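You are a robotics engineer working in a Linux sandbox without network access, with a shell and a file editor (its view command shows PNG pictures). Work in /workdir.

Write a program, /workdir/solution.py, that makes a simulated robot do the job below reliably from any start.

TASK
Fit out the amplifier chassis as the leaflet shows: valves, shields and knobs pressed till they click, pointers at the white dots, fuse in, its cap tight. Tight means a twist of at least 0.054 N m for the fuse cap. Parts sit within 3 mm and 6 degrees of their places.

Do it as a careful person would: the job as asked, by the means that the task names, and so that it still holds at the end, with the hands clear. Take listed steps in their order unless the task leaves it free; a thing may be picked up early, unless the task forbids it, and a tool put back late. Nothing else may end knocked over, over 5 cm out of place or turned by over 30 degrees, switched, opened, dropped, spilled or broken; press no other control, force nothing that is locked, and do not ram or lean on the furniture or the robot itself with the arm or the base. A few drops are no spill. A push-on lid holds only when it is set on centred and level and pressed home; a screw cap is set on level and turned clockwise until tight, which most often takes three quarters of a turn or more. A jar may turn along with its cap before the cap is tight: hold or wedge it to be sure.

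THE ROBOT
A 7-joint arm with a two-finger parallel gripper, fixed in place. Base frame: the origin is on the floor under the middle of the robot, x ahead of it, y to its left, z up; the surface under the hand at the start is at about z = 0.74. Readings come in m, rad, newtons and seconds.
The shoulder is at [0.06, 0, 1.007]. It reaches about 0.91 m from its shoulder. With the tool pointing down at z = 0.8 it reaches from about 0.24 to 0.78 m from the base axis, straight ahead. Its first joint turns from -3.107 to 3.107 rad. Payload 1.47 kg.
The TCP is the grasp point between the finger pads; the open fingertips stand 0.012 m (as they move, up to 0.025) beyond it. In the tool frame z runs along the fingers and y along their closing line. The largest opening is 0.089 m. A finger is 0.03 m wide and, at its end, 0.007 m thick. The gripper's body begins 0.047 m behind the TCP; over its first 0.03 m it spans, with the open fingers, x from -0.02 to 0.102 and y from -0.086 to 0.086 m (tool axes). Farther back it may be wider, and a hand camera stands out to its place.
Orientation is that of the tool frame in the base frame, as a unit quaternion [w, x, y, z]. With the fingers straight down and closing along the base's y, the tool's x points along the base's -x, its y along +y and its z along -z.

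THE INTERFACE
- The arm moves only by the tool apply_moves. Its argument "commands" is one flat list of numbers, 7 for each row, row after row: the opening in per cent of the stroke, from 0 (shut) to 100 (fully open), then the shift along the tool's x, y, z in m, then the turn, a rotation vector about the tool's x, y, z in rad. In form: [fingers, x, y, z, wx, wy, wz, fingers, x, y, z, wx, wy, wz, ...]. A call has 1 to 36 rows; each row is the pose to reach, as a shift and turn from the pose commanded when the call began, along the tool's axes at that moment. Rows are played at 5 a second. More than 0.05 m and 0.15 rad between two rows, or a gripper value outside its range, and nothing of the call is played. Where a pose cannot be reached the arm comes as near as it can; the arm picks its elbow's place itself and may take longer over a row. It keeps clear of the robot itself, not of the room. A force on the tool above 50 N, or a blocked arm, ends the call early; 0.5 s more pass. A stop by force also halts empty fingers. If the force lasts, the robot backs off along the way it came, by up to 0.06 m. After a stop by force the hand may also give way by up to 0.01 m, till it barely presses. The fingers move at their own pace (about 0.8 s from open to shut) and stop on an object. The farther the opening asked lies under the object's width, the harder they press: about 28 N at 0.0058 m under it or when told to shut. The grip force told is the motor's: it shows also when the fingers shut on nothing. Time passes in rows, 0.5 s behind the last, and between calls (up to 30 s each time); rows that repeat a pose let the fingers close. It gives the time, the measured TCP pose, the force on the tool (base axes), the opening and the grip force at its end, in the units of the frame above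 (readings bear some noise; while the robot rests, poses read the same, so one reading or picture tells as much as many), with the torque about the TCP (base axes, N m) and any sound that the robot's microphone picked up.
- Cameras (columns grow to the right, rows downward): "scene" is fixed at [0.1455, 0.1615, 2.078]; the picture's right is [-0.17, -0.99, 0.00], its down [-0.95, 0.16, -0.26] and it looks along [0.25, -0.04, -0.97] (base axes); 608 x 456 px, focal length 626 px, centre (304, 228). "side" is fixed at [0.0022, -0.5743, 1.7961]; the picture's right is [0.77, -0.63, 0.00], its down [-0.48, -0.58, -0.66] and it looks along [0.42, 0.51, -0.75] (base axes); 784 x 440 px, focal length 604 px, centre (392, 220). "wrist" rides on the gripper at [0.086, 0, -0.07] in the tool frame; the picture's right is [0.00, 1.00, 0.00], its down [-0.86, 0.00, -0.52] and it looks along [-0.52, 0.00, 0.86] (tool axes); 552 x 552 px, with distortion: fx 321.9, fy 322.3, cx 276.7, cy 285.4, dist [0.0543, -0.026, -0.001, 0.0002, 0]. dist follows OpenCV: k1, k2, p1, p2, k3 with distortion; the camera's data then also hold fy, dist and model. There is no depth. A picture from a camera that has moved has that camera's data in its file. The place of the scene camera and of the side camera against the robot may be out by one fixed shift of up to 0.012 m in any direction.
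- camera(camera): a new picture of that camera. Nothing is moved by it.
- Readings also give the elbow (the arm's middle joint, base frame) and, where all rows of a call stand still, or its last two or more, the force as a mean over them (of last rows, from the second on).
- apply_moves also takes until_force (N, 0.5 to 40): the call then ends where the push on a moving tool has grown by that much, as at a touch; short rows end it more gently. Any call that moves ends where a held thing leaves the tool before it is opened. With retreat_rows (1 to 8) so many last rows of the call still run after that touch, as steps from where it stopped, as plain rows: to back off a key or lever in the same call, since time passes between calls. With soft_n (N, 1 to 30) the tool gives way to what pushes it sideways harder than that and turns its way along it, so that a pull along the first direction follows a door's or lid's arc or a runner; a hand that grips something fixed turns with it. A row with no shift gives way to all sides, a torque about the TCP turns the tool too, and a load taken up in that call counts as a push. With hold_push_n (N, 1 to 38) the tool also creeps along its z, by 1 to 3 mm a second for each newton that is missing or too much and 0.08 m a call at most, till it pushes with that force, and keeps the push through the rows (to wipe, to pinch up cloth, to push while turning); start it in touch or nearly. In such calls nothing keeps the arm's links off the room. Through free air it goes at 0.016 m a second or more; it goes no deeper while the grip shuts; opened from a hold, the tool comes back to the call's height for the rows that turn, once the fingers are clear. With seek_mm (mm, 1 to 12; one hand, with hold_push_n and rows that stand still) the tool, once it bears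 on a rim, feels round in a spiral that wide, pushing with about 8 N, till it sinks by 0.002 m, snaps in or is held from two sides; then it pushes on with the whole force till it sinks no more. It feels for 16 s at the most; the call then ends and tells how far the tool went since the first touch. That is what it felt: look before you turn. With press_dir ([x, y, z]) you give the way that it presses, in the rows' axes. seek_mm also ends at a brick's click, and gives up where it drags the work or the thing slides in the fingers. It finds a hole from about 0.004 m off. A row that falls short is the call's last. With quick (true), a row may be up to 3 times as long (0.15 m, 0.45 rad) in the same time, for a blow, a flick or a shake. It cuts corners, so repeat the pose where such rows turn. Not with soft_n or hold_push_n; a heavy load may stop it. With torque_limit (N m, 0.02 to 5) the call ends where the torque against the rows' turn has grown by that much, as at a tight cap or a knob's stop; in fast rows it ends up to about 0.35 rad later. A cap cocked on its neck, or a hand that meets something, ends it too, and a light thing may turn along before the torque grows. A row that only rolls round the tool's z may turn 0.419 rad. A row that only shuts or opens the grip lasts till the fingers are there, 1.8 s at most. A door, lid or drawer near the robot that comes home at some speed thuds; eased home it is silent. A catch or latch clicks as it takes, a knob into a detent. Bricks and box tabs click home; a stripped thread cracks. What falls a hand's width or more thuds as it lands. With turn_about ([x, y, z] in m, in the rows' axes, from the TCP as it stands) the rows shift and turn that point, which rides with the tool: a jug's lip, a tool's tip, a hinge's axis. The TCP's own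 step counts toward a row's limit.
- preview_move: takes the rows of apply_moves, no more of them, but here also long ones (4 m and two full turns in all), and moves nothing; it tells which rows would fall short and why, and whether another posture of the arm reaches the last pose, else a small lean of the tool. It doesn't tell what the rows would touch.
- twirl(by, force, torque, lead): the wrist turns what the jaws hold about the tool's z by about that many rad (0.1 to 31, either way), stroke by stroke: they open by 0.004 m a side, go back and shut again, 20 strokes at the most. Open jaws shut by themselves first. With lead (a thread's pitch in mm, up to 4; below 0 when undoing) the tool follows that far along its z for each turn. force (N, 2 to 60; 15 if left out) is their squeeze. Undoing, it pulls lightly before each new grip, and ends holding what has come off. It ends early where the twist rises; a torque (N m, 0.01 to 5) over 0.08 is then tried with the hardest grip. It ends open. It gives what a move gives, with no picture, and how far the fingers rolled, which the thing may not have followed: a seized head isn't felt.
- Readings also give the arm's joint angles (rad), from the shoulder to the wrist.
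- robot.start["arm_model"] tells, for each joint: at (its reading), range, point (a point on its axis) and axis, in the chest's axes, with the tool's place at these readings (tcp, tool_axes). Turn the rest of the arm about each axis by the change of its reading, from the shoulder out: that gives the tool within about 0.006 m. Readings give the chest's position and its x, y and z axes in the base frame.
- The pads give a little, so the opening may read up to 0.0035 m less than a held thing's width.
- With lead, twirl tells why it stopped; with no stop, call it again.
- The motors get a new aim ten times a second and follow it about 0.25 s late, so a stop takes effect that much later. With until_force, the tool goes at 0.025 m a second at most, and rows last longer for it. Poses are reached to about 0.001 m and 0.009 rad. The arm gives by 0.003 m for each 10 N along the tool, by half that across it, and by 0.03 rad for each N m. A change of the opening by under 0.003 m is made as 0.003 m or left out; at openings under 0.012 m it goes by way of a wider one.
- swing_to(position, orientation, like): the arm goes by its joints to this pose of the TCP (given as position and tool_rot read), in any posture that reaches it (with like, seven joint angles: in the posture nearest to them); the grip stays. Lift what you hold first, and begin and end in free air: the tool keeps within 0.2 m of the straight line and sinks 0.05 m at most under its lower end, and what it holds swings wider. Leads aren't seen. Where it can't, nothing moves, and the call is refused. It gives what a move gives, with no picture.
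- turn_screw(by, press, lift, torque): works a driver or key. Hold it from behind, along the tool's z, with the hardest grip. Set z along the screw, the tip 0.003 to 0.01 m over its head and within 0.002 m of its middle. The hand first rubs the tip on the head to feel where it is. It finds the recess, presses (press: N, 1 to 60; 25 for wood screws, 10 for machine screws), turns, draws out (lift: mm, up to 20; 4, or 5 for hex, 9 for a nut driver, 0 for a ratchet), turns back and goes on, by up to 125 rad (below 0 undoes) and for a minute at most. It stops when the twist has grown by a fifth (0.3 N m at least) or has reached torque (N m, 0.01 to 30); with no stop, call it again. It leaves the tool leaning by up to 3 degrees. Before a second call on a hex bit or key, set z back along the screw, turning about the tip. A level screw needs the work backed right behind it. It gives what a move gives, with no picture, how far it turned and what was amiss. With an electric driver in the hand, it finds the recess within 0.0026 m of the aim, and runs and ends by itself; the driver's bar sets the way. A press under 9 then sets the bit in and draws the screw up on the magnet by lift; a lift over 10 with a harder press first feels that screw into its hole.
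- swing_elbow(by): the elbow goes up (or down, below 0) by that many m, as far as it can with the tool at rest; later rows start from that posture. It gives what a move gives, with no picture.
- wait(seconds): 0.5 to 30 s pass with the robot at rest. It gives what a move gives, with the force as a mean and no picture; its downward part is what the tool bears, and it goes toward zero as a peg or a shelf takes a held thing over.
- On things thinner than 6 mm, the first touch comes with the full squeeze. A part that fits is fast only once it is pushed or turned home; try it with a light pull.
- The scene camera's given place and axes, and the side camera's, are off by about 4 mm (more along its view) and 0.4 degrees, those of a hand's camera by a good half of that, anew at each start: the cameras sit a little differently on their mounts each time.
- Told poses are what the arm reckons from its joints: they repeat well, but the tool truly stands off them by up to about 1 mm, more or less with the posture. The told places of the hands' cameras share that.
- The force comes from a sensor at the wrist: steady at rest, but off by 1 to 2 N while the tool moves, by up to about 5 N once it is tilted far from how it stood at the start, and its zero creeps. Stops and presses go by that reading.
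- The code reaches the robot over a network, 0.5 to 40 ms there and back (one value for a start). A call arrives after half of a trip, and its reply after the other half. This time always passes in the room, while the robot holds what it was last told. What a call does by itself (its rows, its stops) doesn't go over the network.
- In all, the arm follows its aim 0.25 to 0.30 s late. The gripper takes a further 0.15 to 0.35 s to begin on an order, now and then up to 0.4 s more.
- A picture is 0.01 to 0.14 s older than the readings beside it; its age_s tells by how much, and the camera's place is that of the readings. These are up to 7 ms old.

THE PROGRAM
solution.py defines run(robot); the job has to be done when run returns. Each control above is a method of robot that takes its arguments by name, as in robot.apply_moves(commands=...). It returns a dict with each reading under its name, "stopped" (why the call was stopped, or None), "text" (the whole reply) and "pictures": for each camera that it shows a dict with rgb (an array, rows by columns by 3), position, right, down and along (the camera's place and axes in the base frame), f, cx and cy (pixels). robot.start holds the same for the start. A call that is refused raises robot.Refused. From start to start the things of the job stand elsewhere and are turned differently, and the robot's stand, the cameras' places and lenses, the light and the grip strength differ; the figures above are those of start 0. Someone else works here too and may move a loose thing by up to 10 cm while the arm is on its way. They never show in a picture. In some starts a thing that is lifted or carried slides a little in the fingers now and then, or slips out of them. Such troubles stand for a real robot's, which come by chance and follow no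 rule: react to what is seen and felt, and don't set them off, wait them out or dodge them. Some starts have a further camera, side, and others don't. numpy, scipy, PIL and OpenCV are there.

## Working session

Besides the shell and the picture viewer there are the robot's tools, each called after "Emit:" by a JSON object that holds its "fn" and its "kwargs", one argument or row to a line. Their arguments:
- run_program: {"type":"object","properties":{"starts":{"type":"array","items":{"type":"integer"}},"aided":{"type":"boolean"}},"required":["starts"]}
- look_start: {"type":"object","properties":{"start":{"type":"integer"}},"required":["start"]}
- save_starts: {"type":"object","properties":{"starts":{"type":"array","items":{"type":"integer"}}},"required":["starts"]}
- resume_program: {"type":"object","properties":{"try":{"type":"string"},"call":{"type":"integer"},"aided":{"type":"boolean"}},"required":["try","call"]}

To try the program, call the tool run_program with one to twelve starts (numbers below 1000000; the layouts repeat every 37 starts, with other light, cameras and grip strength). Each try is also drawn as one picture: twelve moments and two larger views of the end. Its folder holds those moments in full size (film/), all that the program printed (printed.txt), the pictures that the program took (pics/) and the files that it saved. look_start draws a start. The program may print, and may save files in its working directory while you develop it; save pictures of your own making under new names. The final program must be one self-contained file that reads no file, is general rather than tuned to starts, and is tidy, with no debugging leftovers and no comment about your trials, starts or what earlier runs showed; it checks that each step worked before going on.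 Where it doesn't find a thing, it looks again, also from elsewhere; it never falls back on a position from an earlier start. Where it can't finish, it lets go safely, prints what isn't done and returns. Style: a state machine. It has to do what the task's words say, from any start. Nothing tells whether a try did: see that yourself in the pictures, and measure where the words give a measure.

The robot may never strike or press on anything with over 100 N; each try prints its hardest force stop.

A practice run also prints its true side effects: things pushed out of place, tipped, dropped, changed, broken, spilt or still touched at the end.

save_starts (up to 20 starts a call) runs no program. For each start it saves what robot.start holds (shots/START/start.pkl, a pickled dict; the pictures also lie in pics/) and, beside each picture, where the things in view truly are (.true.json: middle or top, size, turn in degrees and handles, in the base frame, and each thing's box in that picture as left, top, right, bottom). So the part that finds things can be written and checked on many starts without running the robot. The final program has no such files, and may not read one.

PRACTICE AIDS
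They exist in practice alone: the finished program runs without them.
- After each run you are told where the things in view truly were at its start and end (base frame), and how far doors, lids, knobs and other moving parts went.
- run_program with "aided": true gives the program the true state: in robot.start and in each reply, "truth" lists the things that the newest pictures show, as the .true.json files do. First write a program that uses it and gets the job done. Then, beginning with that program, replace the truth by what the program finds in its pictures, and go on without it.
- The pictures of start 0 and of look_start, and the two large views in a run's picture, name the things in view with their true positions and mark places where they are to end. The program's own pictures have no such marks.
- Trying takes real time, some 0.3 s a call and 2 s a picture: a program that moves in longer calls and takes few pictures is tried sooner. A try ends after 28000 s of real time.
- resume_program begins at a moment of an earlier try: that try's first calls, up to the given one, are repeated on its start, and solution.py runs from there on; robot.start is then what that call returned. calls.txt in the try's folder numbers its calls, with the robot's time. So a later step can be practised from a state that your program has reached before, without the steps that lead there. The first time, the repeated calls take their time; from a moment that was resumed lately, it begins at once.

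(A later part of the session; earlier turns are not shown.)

```bash
cd /workdir && cat src/a_base.py src/b_shapes.py
```

```text
"""Fits out the valve amplifier chassis as its leaflet shows.

The hand camera finds the furniture and the parts by matching their known shapes to the edges and
colours of several pictures. A state machine then takes the leaflet's steps in order: it fetches
each part, stands it up if it lies about, sets it in by touch, presses or screws it home and checks it.
"""
import collections
import contextlib
import functools
import itertools
from dataclasses import dataclass, replace
from enum import Enum, IntEnum, auto

import cv2
import numpy as np
from scipy.spatial import cKDTree
from scipy.spatial.transform import Rotation


class Trouble(Exception):
    """A step did not go as planned."""


class Rearranged(Trouble):
    """The table has to be surveyed again."""


# ------------------------------------------------------------------------------------ geometry

MM = 0.001
X, Y, Z = np.eye(3)


def norm(v):
    return np.sqrt(dot(v, v))


def dot(a, b):
    return np.einsum('...i,...i', a, b)


def unit(v):
    return v / np.maximum(norm(v), 1e-9)[..., None]


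def angle_between(a, b):
    return np.arccos(np.clip(dot(unit(a), unit(b)), -1, 1))


def wrap(angle):
    return (angle + np.pi) % (2 * np.pi) - np.pi


def ramp(x, zero, one):
    return np.clip((x - zero) / (one - zero), 0, 1)


def vec(x=0.0, y=0.0, z=0.0):
    return np.stack(np.broadcast_arrays(x, y, z), -1).astype(float)


def round_about(count):
    return np.arange(count) * 2 * np.pi / count


def combinations(*choices):
    """Every combination of the choices, as one flat array for each."""
    return [grid.ravel() for grid in np.meshgrid(*choices, indexing='ij')]


def pose(position=np.zeros(3), axes=np.eye(3)):
    """A 4 x 4 transform. Like the helpers below, it also works on whole stacks."""
    position, axes = np.asarray(position), np.asarray(axes)
    result = np.zeros(np.broadcast_shapes(position.shape[:-1], axes.shape[:-2]) + (4, 4))
    result[..., :3, :3], result[..., :3, 3], result[..., 3, 3] = axes, position, 1
    return result


def shift(x=0.0, y=0.0, z=0.0):
    return pose(vec(x, y, z))


def turn(axis, angle=1.0):
    vector = np.asarray(angle, float)[..., None] * axis
    return pose(axes=Rotation.from_rotvec(vector.reshape(-1, 3)).as_matrix().reshape(vector.shape + (3,)))


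def place_of(frame):
    return frame[..., :3, 3]


def axis_of(frame, index=2):
    return frame[..., :3, index]


def tilt_of(frame):
    return angle_between(axis_of(frame), Z)


def inverse(frame):
    back = np.swapaxes(frame[..., :3, :3], -1, -2)
    return pose(-(back @ place_of(frame)[..., None])[..., 0], back)


def rotate(frame, vectors):
    return vectors @ np.swapaxes(frame[..., :3, :3], -1, -2)


def transform(frame, points):
    return rotate(frame, points) + (place_of(frame) if np.ndim(points) == 1 else place_of(frame)[..., None, :])


def turn_between(start, end):
    """The rotation vector, in base axes, that takes one frame's axes to the other's."""
    change = end[..., :3, :3] @ np.swapaxes(start[..., :3, :3], -1, -2)
    return Rotation.from_matrix(change.reshape(-1, 3, 3)).as_rotvec().reshape(change.shape[:-1])


def nudge(frame, step):
    """The frame shifted by step[:3] and turned about its own origin by step[3:], in base axes."""
    return pose(place_of(frame) + step[..., :3], (turn(step[..., 3:]) @ frame)[..., :3, :3])


def step_between(start, end):
    return np.concatenate([place_of(end) - place_of(start), turn_between(start, end)], -1)


def aligned(frame, direction):
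    """The frame turned the shortest way till its z points in that direction."""
    swing = unit(np.cross(axis_of(frame), direction)) * angle_between(axis_of(frame), direction)[..., None]
    return nudge(frame, np.concatenate([0 * swing, swing], -1))


@dataclass
class Solid:
    """A box, or a cylinder about z, that blocks the view and the hand."""
    frame: np.ndarray
    half: np.ndarray
    cylinder: bool = False

    @classmethod
    def box(cls, x, y, z):
        span = np.array([x, y, z]) * MM
        return cls(pose(span.mean(1)), np.ptp(span, axis=1) / 2)

    @classmethod
    def post(cls, low, high, radius):
        return cls(shift(z=(low + high) / 2), vec(radius, radius, (high - low) / 2), True)

    def at(self, frame):
        return Solid(frame @ self.frame, self.half, self.cylinder)

    def corners(self):
        return transform(self.frame, vec(*combinations(*[(-1, 1)] * 3)) * self.half)

    def distance(self, points):
        local = np.abs(transform(inverse(self.frame), points))
        gap = local - self.half
        if self.cylinder:
            gap = np.stack([norm(local[..., :2]) - self.half[0], gap[..., 2]], -1)
        return norm(np.maximum(gap, 0)) + np.minimum(gap.max(-1), 0)

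    def depth(self, eye, rays):
        """How far each ray runs from the eye till it enters the solid."""
        back = inverse(self.frame)
        eye, rays = transform(back, eye), rotate(back, rays) + 1e-12
        walls = (-self.half - eye) / rays, (self.half - eye) / rays
        near, far = np.minimum(*walls).max(-1), np.maximum(*walls).min(-1)
        if self.cylinder:
            level = dot(rays[..., :2], rays[..., :2])
            middle = -dot(rays[..., :2], eye[:2]) / level
            chord = np.sqrt(np.maximum(middle ** 2 - (eye[:2] @ eye[:2] - self.half[0] ** 2) / level, 0))
            near, far = np.maximum(near, middle - chord), np.minimum(far, middle + chord)
        return np.where((near < far) & (near > 0), near, np.inf)


# -------------------------------------------------------------------------------------- shapes
# Sizes in the tables of this section are millimetres.

DARK, PALE, WHITE, RED, CREAM, STEEL, BLUE, WOOD, GREY = range(9)


def spread(weights, count):
    """Indices of so many samples, laid out evenly by weight."""
    total = np.cumsum(weights)
    return np.searchsorted(total, (np.arange(count) + 0.5) / count * total[-1])


class Lathe:
    """A round thing, with the edges and colours that it shows from any side.

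    profile: (height, radius) from the middle of the foot round to the middle of the top.
    rings: (height, radius, weight) of circles that show as edges inside its outline.
    zones: (from height, to height, tone, weight) of its colours.
    faint: the height below which the outline is too frayed to use.
    """

    sight = 0.95

    def __init__(self, profile, rings=(), zones=((0, 100, STEEL, 1),), faint=-1):
        self.profile = np.array(profile) * MM
        self.rings, self.zones, self.faint = rings, zones, faint * MM
        self.length, self.radius = self.profile.max(0)
        self.section = np.zeros((1000, 250), np.uint8)
        cv2.fillPoly(self.section, [np.int32(np.round(self.profile[:, ::-1] * 1e4) + (0, 5))], 1)
        self.section = cv2.erode(self.section, np.ones((7, 7)))
        self.known = {}

    def hides(self, points, eye):
        ahead = points + unit(eye - points) * np.geomspace(MM, 60 * MM, 14)[:, None, None]
        rows = np.clip(ahead[..., 2] * 1e4 + 5.5, 0, 999).astype(int)
        return self.section[rows, np.minimum(norm(ahead[..., :2]) * 1e4 + 0.5, 249).astype(int)].any(0)

    def seen_from(self, eye, count):
        """Edge points, their tangents, colour spots and their tones for an eye in the x-z plane."""
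        around = round_about(72)
        out, along = vec(np.cos(around), np.sin(around)), vec(-np.sin(around), np.cos(around))
        edges = [(out * r * MM + Z * h * MM, along, np.full(72, w * r * MM * around[1])) for h, r, w in self.rings]
        spots, faced = [], None
        for (h0, r0), (h1, r1) in itertools.pairwise(self.profile):
            size = np.hypot(h1 - h0, r1 - r0)
            rise, flare = (h1 - h0) / size, (r1 - r0) / size
            ring, normals = out * r0 + Z * h0, out * rise - Z * flare
            faces = dot(normals, eye - ring) > 0
            if faced is not None and h0 > self.faint:
                edges.append((ring, along, (faces != faced) * r0 * around[1]))
            faced = faces
            steps = int(size / MM) + 1
            for run in (np.arange(steps) + 0.5) / steps * size:
                h, r = h0 + rise * run, r0 + flare * run
                graze = (r + flare * (eye[2] - h) / rise) / eye[0] if rise > 0 else 1
                if abs(graze) < 1 and h > self.faint:
                    side = vec(graze, np.sqrt(1 - graze ** 2) * np.array([-1, 1]))
                    edges.append((side * r + Z * h, side * flare + Z * rise, np.full(2, size / steps)))
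                ring = out * r + Z * h
                area = np.maximum(dot(normals, unit(eye - ring)) - 0.15, 0) ** 2 * r * size / steps
                spots += [(ring, np.full(72, tone), area * weight + 1e-15)
                          for low, high, tone, weight in self.zones if low - 0.01 < h / MM < high + 0.01]
        points, tangents, weights = map(np.concatenate, zip(*edges))
        weights = weights * norm(np.cross(tangents, unit(eye - points))) * ~self.hides(points, eye)
        order = np.argsort(points[:, 1] > 0, kind='stable')
        chosen = order[spread(weights[order], count)]
        places, tones, areas = map(np.concatenate, zip(*spots))
        order = np.random.default_rng(0).permutation(len(places))[:1500]
        order = order[np.argsort(places[order, 2], kind='stable')]
        shown = order[spread(areas[order] * (1e-6 + ~self.hides(places[order], eye)), count // 2)]
        return points[chosen], tangents[chosen], places[shown], tones[shown]

    def marks(self, frames, eye, count):
        """As seen_from, in the base frame, for a stack of poses."""
        axes = axis_of(frames)
        sight = eye - place_of(frames) - axes * self.length / 2
        side = unit(np.cross(axes, sight + 1e-7 * X))
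        facing = pose(place_of(frames), np.stack([np.cross(side, axes), side, axes], -1)).astype(np.float32)
        slope, remove = angle_between(axes, sight) // 0.06, np.round(3 * np.log(np.clip(norm(sight), 0.07, 0.4)))
        keys, which = np.unique(slope + 1j * remove, return_inverse=True)
        for key in keys:
            if (key, count) not in self.known:
                angle = (key.real + 0.5) * 0.06
                place = vec(abs(np.sin(angle)), 0, np.cos(angle)) * np.exp(key.imag / 3) + Z * self.length / 2
                self.known[key, count] = self.seen_from(place, count)
        points, tangents, spots, tones = (np.float32(column)[which]
                                          for column in zip(*(self.known[key, count] for key in keys)))
        return transform(facing, points), rotate(facing, tangents), transform(facing, spots), tones.astype(int)


class Fixture:
    """A piece of furniture: straight edges, coloured patches, round fittings and solids."""

    sight = 1.4

    def __init__(self, name, outlines, patches, solids, fittings=()):
        self.name, self.fittings = name, fittings
        self.solids = solids + [Solid.post(0, lathe.length, lathe.radius).at(pose(place)) for lathe, place in fittings]
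        lines = [np.linspace(a, b, int(norm(b - a) / 0.008) + 4)[1:-1]
                 for outline in outlines for a, b in itertools.pairwise(np.array(outline) * MM)]
        self.points = np.concatenate(lines)
        self.tangents = np.concatenate([0 * line + unit(line[-1] - line[0]) for line in lines])
        self.spots = np.concatenate([spots for _, spots in patches]) * MM
        self.tones = np.concatenate([np.full(len(spots), tone) for tone, spots in patches])

    def marks(self, frames, eye, count):
        local_eye = transform(inverse(frames[0]), eye)
        rounds = [lathe.marks(pose(place)[None], local_eye, count // 2) for lathe, place in self.fittings]
        points = np.concatenate([self.points] + [marks[0][0] for marks in rounds])
        tangents = np.concatenate([self.tangents] + [marks[1][0] for marks in rounds])
        return transform(frames, points), rotate(frames, tangents), transform(frames, self.spots), self.tones


def rectangle(x, y, z):
    return [(-x, -y, z), (x, -y, z), (x, y, z), (-x, y, z), (-x, -y, z)]


def lattice(xs, ys, z):
    return vec(*combinations(xs, ys), z)


def border(x, y, z):
    steps = np.linspace(-0.8, 0.8, 4)
    return np.concatenate([lattice((-x, x), steps * y, z), lattice(steps * x, (-y, y), z)])


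def on_leaflet(points):
    return transform(LEAFLET_FACE, np.array(points) * MM) / MM


def socket(inner, outer, height):
    return Lathe([(0, 0), (0, outer), (height, outer), (height, inner), (1, inner), (1, 0)],
                 rings=[(height, outer, 0.7), (height, inner, 1)])


def block(name, height):
    return Fixture(name, [rectangle(70, 100, height)],
                   [(WOOD, border(60, 94, height)), (WOOD, lattice([0], (-50, -20, 20, 50), height)),
                    (GREY, border(86, 116, 0)), (CREAM, lattice((-25, -8, 8, 25), [-84], height))],
                   [Solid.box((-70, 70), (-100, 100), (0, height))])


@dataclass(eq=False)
class Kind:
    """A sort of part.

    bulk: the cylinders (from, to, radius) that it fills; the last is the one to grip.
    rest: the tilt (degrees) and the height of its middle when it lies on its side.
    par: how well its shape usually matches its pictures.
    hold: the height above its foot at which the fingertips are best put.
    mouth: (height, radius) of the opening that tells its ends apart, where they look much alike.
    """
    name: str
    shape: Lathe
    bulk: list
    rest: tuple
    par: float
    hold: float
    stands: bool = True
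    mouth: tuple = None

    def __post_init__(self):
        self.length, self.radius = self.shape.length, self.shape.radius
        self.solids = [Solid.post(*cylinder) for cylinder in np.array(self.bulk) * MM]


def knob(name, tone):
    shape = Lathe([(8, 0), (8, 3), (0, 3), (0, 13.2), (2.3, 13.2), (5, 10.1), (20, 9.1), (20, 0)],
                  [(20, 9.1, 0.7), (0, 13.2, 0.7), (0, 3, 1.5), (5, 10.2, 0.2)], [(0, 20, tone, 1)])
    return Kind(name, shape, [(0, 5, 12.5), (5, 20, 9.7)], (101, 11.3), par=0.6, hold=7)


SMALL_VALVE = Kind('small valve', Lathe(
    [(0, 0), (0, 6), (7, 6), (7, 9.5), (9, 10.6), (45.5, 10.6), (49.5, 9.4), (52.5, 6.3), (54, 2), (56.5, 1), (57, 0)],
    [(10.5, 10.7, 1), (16.8, 10.7, 2), (45, 10.7, 0.3)], [(11.5, 16, PALE, 2), (21, 54, DARK, 1)], faint=7.5),
    [(0, 7, 6), (47, 57, 8), (7, 47, 10.5)], (90, 10.6), par=0.55, hold=26, stands=False)
BLACK_VALVE = Kind('black valve', Lathe(
    [(0, 0), (0, 9.5), (12, 9.5), (12, 16), (31, 16), (31, 14.7), (77, 14.7), (83.5, 13), (88.8, 8.4), (91, 3), (91, 0)],
    [(31, 16, 0.5), (78, 14.7, 0.3)], [(12, 31, DARK, 1.5), (40, 91, DARK, 1)], faint=11.5),
    [(0, 12, 9.5), (12, 31, 16), (80, 91, 11), (31, 80, 14.2)], (92, 15), par=0.68, hold=55, stands=False)
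BROWN_VALVE = Kind('brown valve', Lathe(
    [(0, 0), (0, 9.5), (12, 9.5), (12, 15.8), (29.5, 15.8), (33, 15.3), (48.5, 18.3), (58.5, 18.2), (68, 11.8),
     (74, 11.5), (81, 8.7), (85, 3), (85, 0)],
    [(29.5, 15.8, 0.5), (70, 11.8, 0.3)], [(12, 29, RED, 4), (42, 85, DARK, 1)], faint=11.5),
    [(0, 12, 9.5), (12, 40, 16), (64, 85, 12), (40, 64, 17.8)], (88, 17.5), par=0.4, hold=42, stands=False)
SHIELD = Kind('shield', Lathe(
    [(0, 0), (0, 13.3), (10, 13.3), (11, 14), (62, 14), (62, 5.8), (61.9, 5.8), (61.9, 0)],
    [(62, 14, 0.7), (62, 5.8, 2), (0, 12.8, 1), (10.5, 13.8, 0.5)], [(20, 61.8, STEEL, 1), (62, 62, STEEL, 0.7)]),
    [(0, 10, 13.5), (10, 62, 14)], (90, 14), par=0.55, hold=32, mouth=(62, 5.8))
RED_KNOB, CREAM_KNOB = knob('red knob', RED), knob('cream knob', CREAM)
FUSE = Kind('fuse', Lathe(
    [(0, 0), (0, 3.1), (32, 3.1), (32, 0)],
    [(32, 3.1, 1), (26, 3.1, 0.5), (17.5, 3.1, 1), (6, 3.1, 0.5), (0, 3.1, 1)],
    [(0, 0, STEEL, 1), (14.5, 16.5, RED, 1), (32, 32, STEEL, 1)]),
    [(0, 32, 3.2)], (90, 3.2), par=0.4, hold=21, stands=False)
CAP = Kind('fuse cap', Lathe(
    [(8, 0), (8, 7), (0, 7), (0, 10.2), (1.5, 10.7), (22, 10.7), (23, 10.2), (23, 0)],
    [(23, 10.3, 0.3), (0, 7, 0.7)], [(0, 22.5, DARK, 1), (22.5, 23, DARK, 0.3)]),
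    [(0, 23, 10.8)], (89, 10.8), par=0.78, hold=10, mouth=(0, 7))
VALVES, KNOBS = (SMALL_VALVE, BLACK_VALVE, BROWN_VALVE), (RED_KNOB, CREAM_KNOB)

# Heights of a part's foot over the plate: clear of its seat, entered, lowest while held, and home.
# hop: the step with which to feel for the seat. slant: the degrees by which the hand may lean as it does so.
Descent = collections.namedtuple('Descent', 'clear entered lowest home hop slant')
DESCENTS = {SMALL_VALVE: Descent(13, 11, 2, 1, 2.5, 60), BROWN_VALVE: Descent(17, 15, 8, 1, 3, 60),
            BLACK_VALVE: Descent(17, 15, 8, 1, 3, 60), SHIELD: Descent(63, 4.5, 1, 0, 1, 15),
            RED_KNOB: Descent(18, 9, 4, 2, 1.8, 15), CREAM_KNOB: Descent(18, 9, 4, 2, 1.8, 15),
            FUSE: Descent(14, 3.5, -4, -10, 1.5, 45), CAP: Descent(26, 7.7, 3, 3, 1.1, 15)}

PLATE = 55
SEATS = {name: vec(x, y, PLATE) * MM for name, (x, y) in {
    'V1': (-122, -6), 'V2': (-61, -6), 'V3': (0, -6), 'V4': (63, -2), 'V5': (126, -2), 'V6': (0, 60),
    'VOLUME': (-122, -64), 'TONE': (-61, -64), 'FUSE': (126, -64)}.items()}
LEAFLET_STEPS = [(SMALL_VALVE, 'V1'), (SMALL_VALVE, 'V2'), (SMALL_VALVE, 'V3'), (SHIELD, 'V1'), (SHIELD, 'V2'),
                 (BROWN_VALVE, 'V6'), (BLACK_VALVE, 'V4'), (BLACK_VALVE, 'V5'), (RED_KNOB, 'VOLUME'),
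                 (CREAM_KNOB, 'TONE'), (FUSE, 'FUSE'), (CAP, 'FUSE')]
SOCKETS = {'V1': socket(6.9, 11.3, 7.2), 'V3': socket(6.8, 12.2, 6.7), 'V4': socket(10, 17.6, 12.3),
           'VOLUME': socket(0.1, 3, 14), 'FUSE': socket(3.1, 7.1, 8.7)}
SOCKETS.update(V2=SOCKETS['V1'], V5=SOCKETS['V4'], V6=SOCKETS['V4'], TONE=SOCKETS['VOLUME'])
WHITE_DOT = Lathe([(0, 0), (0, 3.1), (0.01, 3.1), (0.01, 0)], [(0, 3.1, 9)])
CHASSIS = Fixture(
    'chassis', [rectangle(159, 94, PLATE)],
    [(BLUE, lattice((-148, -92, -30, 30, 95, 148), (-80, -42), PLATE)),
     (BLUE, lattice((-35, 35), (15, 50, 85), PLATE)), (BLUE, lattice((-148, -92, 152), [0], PLATE)),
     (WHITE, np.array([SEATS[name] / MM + (x, 0, 9) for name in ('V3', 'V4', 'V5', 'V6') for x in (-9, 9)])),
     (DARK, lattice((-128, -103, -78, 80, 104, 128), [62], 105)), (GREY, border(190, 125, 0)[::2])],
    [Solid.box((-160, 160), (-95, 95), (0, PLATE)), Solid.box((-143, -62), (37, 88), (PLATE, 113)),
     Solid.box((66, 142), (37, 88), (PLATE, 105)), Solid.box((64, 76), (-70, -58), (PLATE, 63))],
    [(SOCKETS[name], SEATS[name]) for name in SEATS]
    + [(WHITE_DOT, vec(x, -44.1, PLATE) * MM) for x in (-120, -60)])
VALVE_BLOCK, FITTINGS_BLOCK = block('valve block', 22), block('fittings block', 16)
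LEAFLET_FACE = shift(y=-0.0965) @ turn(X, np.radians(60))
LEAFLET = Fixture(
    'leaflet',
    [on_leaflet(np.add(rectangle(210, 152, 0), (0, 153, 0))), on_leaflet(np.add(rectangle(57, 34, 0), (100, 46, 0)))],
    [(BLUE, on_leaflet(np.concatenate([lattice((60, 100, 140), (25, 58), 0), lattice((-125, -95, -70), [35], 0),
                                       lattice((-170, -135), [210], 0)]))),
     (WHITE, on_leaflet(np.concatenate([lattice((-185, -20, 20, 182), (20, 65), 0), lattice((110, 185), [292], 0)])))],
    [Solid.box((-210, 210), (0, 306), (-6, 0)).at(LEAFLET_FACE), Solid.box((-210, 210), (55, 97), (0, 265)),
     Solid.box((-210, 210), (0, 55), (0, 165)), Solid.box((-210, 210), (-50, 0), (0, 78))])

OPEN = 0.0888
LENS = shift(0.0856, 0, -0.0697) @ turn(Y, -0.543) @ turn(Z, np.pi / 2)


def fingertip(width):
    """How far the fingertips stand beyond the TCP; they swing forward as the jaws shut."""
    return np.sqrt(0.055 ** 2 - (width / 2 - 0.009) ** 2) - 0.030


def hand_solids(width):
    """The gripper and its camera in the tool frame."""
    h, t = width / 2 / MM, fingertip(width) / MM
    solids = [Solid.box((-26, 26), (-52, 52), (-70, -47)), Solid.box((-38, 38), (-52, 52), (-150, -70)),
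              Solid.box((-58, -30), (-17, 17), (-125, -88)), Solid.box((72, 108), (-14, 14), (-125, -70)),
              Solid.box((38, 72), (-14, 14), (-150, -100))]
    for side in (-1, 1):
        solids += [Solid.box((-x, x), (side * y0, side * y1), z) for x, y0, y1, z in (
            (15.5, h, h + 7, (t - 11, t)), (15.5, h, h + 13, (t - 42, t - 11)), (15.5, h, h + 21, (t - 60, t - 42)),
            (8, h + 13, h + 34, (t - 70, t - 48)), (8, h + 20, 56 + 0.7 * h, (-90, -40)))]
    return solids
```

```bash
cd /workdir && cat src/c_vision.py src/d_world.py
```

```text
# -------------------------------------------------------------------------------------- vision

def sample(image, pixels):
    flat = np.float32(pixels).reshape(-1, 2)
    rows = np.resize(flat, (len(flat) // 4096 + 1, min(len(flat) + 1, 4096), 2))
    found = cv2.remap(image, rows, None, cv2.INTER_LINEAR, borderMode=cv2.BORDER_REPLICATE)
    return found.reshape((-1,) + image.shape[2:])[:len(flat)].reshape(pixels.shape[:-1] + image.shape[2:])


def table_colour(pictures):
    """The log colour of the grey top, which fills much of these pictures."""
    logs = np.log(np.concatenate([picture['rgb'][::4, ::4].reshape(-1, 3) for picture in pictures]) + 4.0)
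    logs = logs[logs.min(1) > np.log(70)]
    colour = np.zeros(3)
    for limit in (0.25, 0.12, 0.06):
        tint = np.ptp(logs - colour, axis=1)
        colour = np.median(logs[tint <= max(limit, np.quantile(tint, 0.05))], 0)
    return colour


class View:
    """A picture with its camera, its edge directions and its tones."""

    def __init__(self, picture, grey, mount=np.eye(4), hand=()):
        axes = np.stack([picture['right'], picture['down'], picture['along']], -1)
        self.told = pose(picture['position'], Rotation.from_matrix(axes).as_matrix())
        self.camera, self.hand = self.told @ mount, list(hand)
        self.focal = np.float32([picture['f'], picture.get('fy', picture['f'])])
        self.centre = np.float32([picture['cx'], picture['cy']])
        self.lens = np.float32(picture.get('dist', np.zeros(5)))
        rgb = np.float32(picture['rgb'])
        self.size = np.array(rgb.shape[1::-1])
        self.image = 1.3 * np.log(cv2.GaussianBlur(rgb, (0, 0), 0.6) + 70)
        across, down = (cv2.Sobel(self.image, -1, *order) / 8 for order in ((1, 0), (0, 1)))
        energy = dot(across, across) + dot(down, down) + 1e-9
        self.contrast = np.sqrt(energy)
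        doubled = np.stack([dot(across, across) - dot(down, down), 2 * dot(across, down)], -1)
        self.grain = doubled * (1 / (energy + 0.02 * self.contrast + 0.035 ** 2))[..., None]
        self.tones = self.sort_colours(np.log(cv2.GaussianBlur(rgb, (0, 0), 0.9) + 4) - np.float32(grey))
        self.green, self.depths = np.log(rgb[..., 1] + 10), None

    @staticmethod
    def sort_colours(logs):
        light, red, yellow = logs.mean(-1), logs[..., 0] - logs[..., 1], logs[..., 1] - logs[..., 2]
        warm = red + yellow
        plain, lit = ramp(abs(warm), 0.42, 0.25), ramp(light, -1.1, -0.7)
        tones = {DARK: ramp(light, -0.35, -0.8), PALE: ramp(light, -0.5, 0.05) * plain,
                 WHITE: ramp(light, -0.05, 0.15) * plain, RED: ramp(red - yellow, 0, 0.15) * ramp(red, 0.15, 0.3),
                 CREAM: ramp(warm, 0.06, 0.13) * ramp(warm, 0.45, 0.33) * lit, STEEL: plain * lit,
                 BLUE: ramp(warm, -0.15, -0.3), GREY: ramp(abs(warm), 0.16, 0.09) * lit,
                 WOOD: ramp(warm, 0.28, 0.4) * ramp(warm, 0.9, 0.72) * ramp(yellow - red, 0, 0.06) * lit}
        return np.uint8(255 * np.stack([tones[tone] for tone in sorted(tones)], -1))

    @property
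    def eye(self):
        return place_of(self.camera)

    def project(self, points):
        """Pixels of the points, and their distances (infinite outside the picture)."""
        local = transform(inverse(self.camera).astype(points.dtype), points.reshape(-1, 3)).reshape(points.shape)
        depth = np.maximum(local[..., 2], 1e-4)
        x, y = np.clip(local[..., 0] / depth, -1.1, 1.1), np.clip(local[..., 1] / depth, -1.1, 1.1)
        k1, k2, p1, p2, _ = self.lens
        r2 = x * x + y * y
        scale = 1 + r2 * (k1 + k2 * r2) + 2 * (p1 * y + p2 * x)
        u, v = (x * scale + p2 * r2) * self.focal[0] + self.centre[0], (y * scale + p1 * r2) * self.focal[1] + self.centre[1]
        inside = (u > 2) & (v > 2) & (u < self.size[0] - 3) & (v < self.size[1] * (0.91 if self.hand else 0.99))
        return np.stack([u, v], -1), np.where(inside, norm(local), np.inf)

    def shade(self, solids):
        """Notes how far the eye sees at each pixel before the hand or one of these solids is in the way."""
        pixels = np.float32(np.stack(np.meshgrid(*(np.arange(0, n, 2) for n in self.size)), -1))
        flat = (pixels + 0.5 - self.centre) / self.focal
        r2 = dot(flat, flat)
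        flat /= (1 + r2 * (self.lens[0] + self.lens[1] * r2))[..., None]
        rays = rotate(self.camera, unit(vec(flat[..., 0], flat[..., 1], 1)))
        self.depths = np.full(rays.shape[:2], 9.0, np.float32)
        for solid in self.hand + list(solids):
            corners = self.project(solid.corners())[0] / 2
            low, high = np.maximum(corners.min(0) - 4, 0).astype(int), np.maximum(corners.max(0) + 5, 0).astype(int)
            area = np.s_[low[1]:high[1], low[0]:high[0]]
            self.depths[area] = np.minimum(self.depths[area], solid.depth(self.eye, rays[area]))
        return self

    def find(self, points):
        """Pixels of the points, whole and exact, and which of them are in plain sight."""
        pixels, distances = self.project(points)
        columns, rows = np.moveaxis(np.clip(pixels + 0.5, 0, self.size - 1).astype(int), -1, 0)
        return pixels, (rows, columns), distances < self.depths[rows // 2, columns // 2] + 0.006

    def tone_match(self, spots, tones):
        _, cells, seen = self.find(spots)
        return self.tones[cells + (tones,)] * seen / np.float32(255), seen

    def edge_match(self, points, tangents, blur):
        pixels, _, seen = self.find(points)
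        run = unit(self.project(points + tangents * np.float32(MM))[0] - pixels)
        width = min(blur * self.focal[0] / np.median(norm(points[:, 0] - self.eye)), 6)
        grain = sample(cv2.GaussianBlur(self.grain, (0, 0), width) if blur else self.grain, pixels)
        match = grain[..., 0] * (run[..., 1] ** 2 - run[..., 0] ** 2) - 2 * grain[..., 1] * run[..., 0] * run[..., 1]
        return (match * seen).mean(-1), seen.mean(-1)

    def edge_offsets(self, points, tangents, reach):
        """For points in sight: the way across their edge, how far off the picture has it, and a weight."""
        seen = self.find(points)[2]
        points, tangents = points[seen], tangents[seen]
        normals, pixel = unit(np.cross(tangents, points - self.eye)), norm(points - self.eye) / self.focal[0]
        steps = np.arange(-2 * reach - 1, 2 * reach + 1.01, 0.25)
        line = points[:, None] + (normals * pixel[:, None])[:, None] * steps[:, None]
        beside = (tangents * pixel[:, None])[:, None]
        strip = sum(sample(self.image, self.project(line + k * beside)[0]) for k in (-1, 0, 1)) / 3
        slope, steps = norm(strip[:, 4:] - strip[:, :-4]), steps[2:-2]
        before, here, after = slope[:, :-2], slope[:, 1:-1], slope[:, 2:]
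        merit = (here >= before) * (here > after) * here / (here + 0.06) * np.exp(-0.5 * (steps[1:-1] / reach) ** 2)
        best = np.arange(len(points)), merit.argmax(1)
        fine = 0.125 * (after - before)[best] / np.maximum((2 * here - before - after)[best], 1e-6)
        return points, normals, (steps[1:-1][best[1]] + np.clip(fine, -0.2, 0.2)) * pixel, merit[best], pixel


def match(shape, frames, views, blur=0.0, count=96, edges=True):
    """How well the views bear out the shape at each pose: by its edges, and by its tones."""
    along = np.zeros((2, len(frames)))
    within = np.zeros((2, len(frames), shape.marks(frames[:1], Z, count)[2].shape[1]), np.float32)
    for view in views:
        near = np.flatnonzero(angle_between(place_of(frames) - view.eye, axis_of(view.camera)) < shape.sight)
        for batch in np.array_split(near, len(near) // 8000 + 1) if len(near) else ():
            points, tangents, spots, tones = shape.marks(frames[batch], view.eye, count)
            within[:, batch] += view.tone_match(spots, tones)
            if edges:
                along[:, batch] += view.edge_match(points, tangents, blur)
    return along[0] / np.maximum(along[1], 0.8), (within[0] / np.maximum(within[1], 1)).mean(-1)


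def fit(shape, frame, views, freedom, reaches=(3, 2, 1.2, 1), mount=None):
    """Moves the shape till its edges lie on those of the views.

    freedom: its columns are the steps (shift, turn) that the pose may be off by. With a mount, the
    hand camera's place on the wrist is corrected as well, in place. Returns the pose and its covariance.
    """
    start, mounted, count = frame, np.copy(mount), freedom.shape[1]
    slack = np.diag([3 * MM] * 3 + [0.005] * 3) * (mount is not None)
    state, information = np.zeros(count + 6), np.eye(count + 6)
    for reach in reaches:
        rows, misses, weights = [np.zeros((0, count + 6))], [[]], [[]]
        for view in views:
            points, tangents = (column[0] for column in shape.marks(frame[None], view.eye, 128)[:2])
            if view.find(points)[2].any():
                points, normals, offsets, merit, pixel = view.edge_offsets(points, tangents, reach)
                own = np.hstack([normals, np.cross(points - place_of(frame), normals)]) @ freedom
                axes = view.camera[:3, :3]
                lens = -np.hstack([normals @ axes, np.cross(points - view.eye, normals) @ axes]) @ slack
                rows.append(np.hstack([own, lens]) / pixel[:, None])
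                misses.append(offsets / pixel)
                weights.append(merit)
        rows, misses, weights = map(np.concatenate, (rows, misses, weights))
        misses = misses + rows @ state
        for _ in range(5):
            trust = 2 * weights / (1 + ((misses - rows @ state) / (0.5 * reach)) ** 2)
            information = (rows.T * trust) @ rows + np.eye(count + 6)
            state = np.linalg.solve(information, (rows.T * trust) @ misses)
        frame = nudge(start, freedom @ state[:count])
        if mount is not None:
            mount[:] = mounted @ nudge(np.eye(4), slack @ state[count:])
            for view in views:
                view.camera = view.told @ mount
    return frame, freedom @ np.linalg.inv(information)[:count, :count] @ freedom.T


def brightness(points, facing, views):
    """The log brightness at these points of a flat face, in each view that shows it; NaN where hidden."""
    found = [view.find(points) + (view,) for view in views
             if angle_between(view.eye - points.reshape(-1, 3)[0], facing) < 1.25]
    return [np.where(seen, sample(view.green, pixels), np.nan) for pixels, _, seen, view in found if seen.mean() > 0.5]


def mouth_match(kind, frame, views):
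    """How much better than chance the views show the rim of a part's opening; 0 where they cannot tell."""
    if not kind.mouth:
        return 0.0
    (height, radius), around = kind.mouth, round_about(36)
    rim = transform(frame, vec(radius * np.cos(around), radius * np.sin(around), height) * MM)
    along, facing = rotate(frame, vec(-np.sin(around), np.cos(around))), axis_of(frame) * (1 if height else -1)
    found, shown = sum(np.ravel(view.edge_match(rim[None], along[None], 0.3 * MM))
                       for view in views if angle_between(view.eye - rim[0], facing) < 1.25) + np.zeros(2)
    return found / shown - 0.25 if shown > 0.5 else 0.0


def pointing(kind, frame, views):
    """A knob's pose turned about its axis till its y runs along the pointer line on its top."""
    angles, asides = combinations(round_about(360), np.linspace(-1, 1, 21))
    line = vec(*np.meshgrid((-1.5, -0.6, 0.6, 1.5), np.linspace(0.5, 8.2, 12)), 0) * MM
    tops = frame @ turn(Z, angles) @ shift(asides * MM, 0, kind.length)
    lights = brightness(transform(tops[:, None], line), axis_of(frame), views)
    stripes = sum(np.nan_to_num(light @ (-1, 1, 1, -1)).mean(1) for light in lights) * (1 if kind is RED_KNOB else -1)
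    if np.max(stripes) < 0.3:
        raise Trouble(f'the pointer of the {kind.name} was not seen')
    return frame @ turn(Z, angles[np.argmax(stripes * (1 - 0.02 * asides ** 2))])


def freedoms(slide=0.0, rise=0.0, lean=0.0, spin=0.0):
    return np.diag([slide, slide, rise, lean, lean, spin])


def climb(merit, frame, freedom, rounds=5, tries=120):
    """The pose of highest merit near the frame, by a random search that narrows down."""
    draws = np.random.default_rng(0).normal(size=(rounds, tries, freedom.shape[1]))
    draws[:, 0] = 0
    for k, draw in enumerate(draws):
        frames = nudge(frame, draw @ freedom.T * 0.6 ** k)
        frame = frames[np.argmax(merit(frames))]
    return frame


# ----------------------------------------------------------------------------- finding things

TABLE = 0.74
CONVINCING = 0.58


def best_apart(frames, merits, count, gap, turn_gap):
    """The poses of highest merit that differ from one another by a gap or a turn."""
    found, merits = [], merits.copy()
    while len(found) < count and len(merits) and merits.max() > 0:
        found.append(frames[merits.argmax()])
        alike = np.einsum('nij,ij->n', frames[:, :3, :3], found[-1][:3, :3]) > 1 + 2 * np.cos(turn_gap)
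        merits[alike & (norm(place_of(frames) - place_of(found[-1])) < gap)] = 0
    return found


def grid_around(centre, radius, step):
    offsets = vec(*combinations(*[np.arange(-radius, radius, step)] * 2))
    return centre + offsets[norm(offsets) < radius]


class Stage(IntEnum):
    """How far a part has been brought."""
    LOOSE = auto()
    LAID_OUT = auto()
    STOOD_UP = auto()
    SET_IN = auto()
    PRESSED = auto()
    HOME = auto()


@dataclass(eq=False)
class Part:
    kind: Kind
    frame: np.ndarray
    merit: float = 0.0
    stage: Stage = Stage.LOOSE

    @property
    def middle(self):
        return transform(self.frame, Z * self.kind.length / 2)

    @property
    def upright(self):
        return tilt_of(self.frame) < 0.2

    @property
    def solids(self):
        return [solid.at(self.frame) for solid in self.kind.solids]

    def overlaps(self, other):
        spine = transform(self.frame, vec(z=np.linspace(0.1, 0.9, 9) * self.kind.length))
        return min(solid.distance(spine).min() for solid in other.solids) < 2 * MM


def likeness(kind, frames, views, blur=0.0, count=96):
    edges, tones = match(kind.shape, frames, views, blur, count)
    return edges * ramp(tones, 0.0, 0.8) / kind.par


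def lying(kind, places, headings, slope=0.0):
    """Poses of a part on its side, its middle over each place and its top toward each heading."""
    return (pose(places + Z * kind.rest[1] * MM)[:, None] @ turn(Z, headings)
            @ turn(Y, np.radians(kind.rest[0]) + slope) @ shift(z=-kind.length / 2)).reshape(-1, 4, 4)


def end_for_end(kind, frame):
    return frame @ shift(z=kind.length) @ turn(X, np.pi)


def about_middle(kind, frame, freedom):
    """The same freedoms, but turning the part about its middle and not its foot."""
    return np.vstack([freedom[:3] + np.cross(axis_of(frame) * kind.length / 2, freedom[3:].T).T, freedom[3:]])


def leeway(kind, frame):
    """The ways in which the pose of a resting part may be off: upright, flat on its side, or leaning."""
    slope = abs(tilt_of(frame) - np.radians(kind.rest[0]))
    if slope > 1:
        return freedoms(0.002)
    return about_middle(kind, frame, freedoms(0.002, 0.003, 0.08, 0.1) if slope > 0.1 else freedoms(0.002, spin=0.1))


def settle(kind, frame, views):
    """The part as it fits the views best near this pose."""
    freedom = leeway(kind, frame)
    frame = climb(lambda frames: likeness(kind, frames, views, count=48), frame, freedom, 4, 60)
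    frame = fit(kind.shape, frame, views, freedom / 2, (1.2, 1))[0]
    return Part(kind, frame, likeness(kind, frame[None], views)[0])


def between_pads(kind, frame, tool, view):
    """The pose of a held part, which may have slid or swung between the pads, as far as one view tells."""
    closing, sight, none = axis_of(tool, 1), unit(Part(kind, frame).middle - view.eye), np.zeros(3)
    across, pads = np.cross(closing, sight), tool @ shift(z=0.012)
    slides, swings = combinations(np.linspace(-0.012, 0.012, 49), np.linspace(-0.6, 0.6, 41))
    frames = pose(slides[:, None] * across) @ pads @ turn(Y, swings) @ inverse(pads) @ frame
    seen = frames[np.argmax(match(kind.shape, frames, [view], 0.4 * MM)[0] - 5 * abs(slides) - 0.25 * abs(swings))]
    freedom = np.block([[3 * MM * across, none], [0.7 * MM * sight, none], [none, 0.03 * closing]]).T
    seen = fit(kind.shape, seen, [view], about_middle(kind, seen, freedom), (2, 1.2, 1))[0]
    before, after = match(kind.shape, np.array([frame, seen]), [view], 0.4 * MM)[0]
    return seen if after > before + 0.25 else frame


class World:
    """What is known of the table and all that stands on it."""

    def __init__(self):
        self.fixtures, self.table, self.bare = {}, TABLE, np.zeros((0, 3))
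        self.parts, self.refuted = [], []

    def furniture(self):
        return [solid.at(frame) for fixture, frame in self.fixtures.items() for solid in fixture.solids]

    def solids(self, without=None):
        return self.furniture() + [solid for part in self.parts if part is not without for solid in part.solids]

    def gap(self, fixture, places):
        """How far the places lie outside a block's or the chassis's outline, seen from above."""
        if fixture not in self.fixtures:
            return np.ones(places.shape[:-1])
        local = np.abs(transform(inverse(self.fixtures[fixture]), places))
        return (local - fixture.solids[0].half)[..., :2].max(-1)

    def ground(self, places):
        """The places moved up or down on to what would bear a thing there."""
        rise = sum((self.gap(fixture, places) < 0) * 2 * fixture.solids[0].half[2]
                   for fixture in (CHASSIS, VALVE_BLOCK, FITTINGS_BLOCK))
        return vec(places[..., 0], places[..., 1], self.table + rise)

    def find_fixture(self, fixture, views, centre, radius):
        """The likeliest pose of a piece of furniture on the table around the centre, and its merit."""
        def by_tone(frames):
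            return match(fixture, frames, views, edges=False)[1]

        def by_both(frames):
            edges, tones = match(fixture, frames, views, 0.003, 48)
            return tones + edges

        places = grid_around(centre, radius, 0.025)
        for other in {CHASSIS, VALVE_BLOCK, FITTINGS_BLOCK} - {fixture}:
            places = places[self.gap(other, places) > 0.05]
        frames = (pose(places)[:, None] @ turn(Z, round_about(30))).reshape(-1, 4, 4)
        if fixture is LEAFLET:
            frames = frames[dot(axis_of(frames, 1), place_of(frames)) > 0]
        rough = np.array([climb(by_tone, frame, freedoms(0.012, spin=0.1), 4)
                          for frame in best_apart(frames, by_tone(frames), 8, 0.05, 0.5) or frames[:1]])
        frame = climb(by_both, rough[by_tone(rough).argmax()], freedoms(0.006, spin=0.04))
        return frame, by_tone(frame[None])[0]

    def tell_blocks_apart(self, views):
        """The blocks differ in height; the valves belong in the taller one."""
        views = [view.shade([]) for view in views]

        def top(fixture):
            frame = fit(fixture, self.fixtures[fixture], views, freedoms(0.005, 0.01, 0, 0.04), (4, 3, 2, 1))[0]
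            return frame[2, 3] + 2 * fixture.solids[0].half[2]

        low, high = (self.fixtures[fixture] for fixture in sorted((FITTINGS_BLOCK, VALVE_BLOCK), key=top))
        self.fixtures.update({FITTINGS_BLOCK: low, VALVE_BLOCK: high})

    def check_furniture(self, views):
        """Raises a trouble if the views show much of a block's or the chassis's place, but not its edges there."""
        for fixture in (CHASSIS, VALVE_BLOCK, FITTINGS_BLOCK):
            frames = self.fixtures[fixture][None]
            found, shown = sum(np.ravel(view.edge_match(*fixture.marks(frames, view.eye, 96)[:2], 0.7 * MM))
                               for view in views) + np.zeros(2)
            if shown > 0.33 and found < 0.25 * shown:
                raise Rearranged(f'the {fixture.name} is not where it was')

    def seat(self, name, height=0.0):
        """The frame so many millimetres over the plate at a seat."""
        return self.fixtures[CHASSIS] @ pose(SEATS[name] + Z * height * MM)

    def move_chassis(self, frame):
        change, self.fixtures[CHASSIS] = frame @ inverse(self.fixtures.get(CHASSIS, frame)), frame
        for part in self.parts:
            if part.stage >= Stage.SET_IN:
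                part.frame = change @ part.frame

    def holes(self, kind):
        """Poses of this kind of part when it stands in a hole of its block."""
        if kind is FUSE and FITTINGS_BLOCK in self.fixtures:
            return self.fixtures[FITTINGS_BLOCK] @ pose(vec((-35, 35), (-62, 62), 5) * MM)
        if kind in VALVES and VALVE_BLOCK in self.fixtures:
            places = lattice((-35, 35), (-65, 0, 65), 22 - kind.bulk[0][1])
            return self.fixtures[VALVE_BLOCK] @ pose(places * MM)
        return np.zeros((0, 4, 4))

    def map_table(self, views):
        """Notes the places, a centimetre apart, where the views show the bare top of this table."""
        places = place_of(self.fixtures[CHASSIS]) + vec(*np.meshgrid(*[np.arange(-0.6, 0.6, 0.01)] * 2))
        grey, seen = np.sum([view.tone_match(places, GREY) for view in views], 0)
        covered = self.ground(places)[..., 2] > self.table + MM
        patches = cv2.connectedComponents(np.uint8((grey > 0.6 * seen) | covered))[1]
        self.bare = places[np.isin(patches, patches[covered]) & ~covered]

    def busy_places(self, places, views):
        """Those of the places where the views agree that something may lie or stand."""
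        seen, busy = np.zeros((2, 2, len(places)))
        for view in views:
            _, cells, shown = view.find(places + vec(z=[[0.008], [SHIELD.length]]))
            lively = cv2.dilate(cv2.blur(view.contrast, (3, 3)), np.ones((13, 13))) > 0.05
            seen += shown
            busy += shown & (lively[cells] | (view.tones[cells + (DARK,)] > 200))
        return places[(busy > np.array([[0.7], [0.9]]) * seen).any(0)]

    def candidates(self, kind, places, views, count):
        """The likeliest poses of a kind of part at these places, however it may rest."""
        edge = np.minimum(self.gap(VALVE_BLOCK, places), self.gap(FITTINGS_BLOCK, places))
        beside = places[(edge > 0) & (edge < kind.length / 2)] + Z * 0.009
        frames = [lying(kind, places, round_about(32 if kind.length > 0.03 else 16))]
        if kind.length > 0.05:
            frames += [lying(kind, beside, round_about(24), slope) for slope in (-0.33, 0.33)]
        frames = np.concatenate(frames)
        frames = frames[np.argsort(-match(kind.shape, frames, views, count=12, edges=False)[1])]
        frames = [frames[:len(frames) // (2 if kind is SHIELD else 12) + 1], pose(places)]
        frames = np.concatenate(frames + [end_for_end(kind, pose(places))] * kind.stands)
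        merits = likeness(kind, frames, views, 0.0015, 32)
        frames = best_apart(frames, merits, count, 0.012, 0.8) + list(self.holes(kind))
        return [settle(kind, frame, views) for frame in frames]

    def missing(self):
        """The kinds of part of which fewer are known than the leaflet calls for."""
        needed = collections.Counter(kind for kind, _ in LEAFLET_STEPS)
        return list(needed - collections.Counter(part.kind for part in self.parts))

    def take_in(self, kinds, places, views):
        """Adds the missing parts of these kinds that the views show at these places."""
        places = self.busy_places(places, views)
        for part in self.parts:
            places = places[np.min([solid.distance(places + Z * 0.008) for solid in part.solids], 0) > 0.004]
        found = [part for kind in self.missing() if kind in kinds and len(places)
                 for part in self.candidates(kind, places, views, 10) if part.merit > CONVINCING
                 and not any(kind is other.kind and norm(part.middle - other.middle) < 3 * MM for other in self.refuted)]
        for part in sorted(found, key=lambda part: -(part.merit + 0.15 * part.upright) * part.kind.length ** 0.15):
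            if part.kind in self.missing() and not any(part.overlaps(other) for other in self.parts):
                self.parts.append(part)
```

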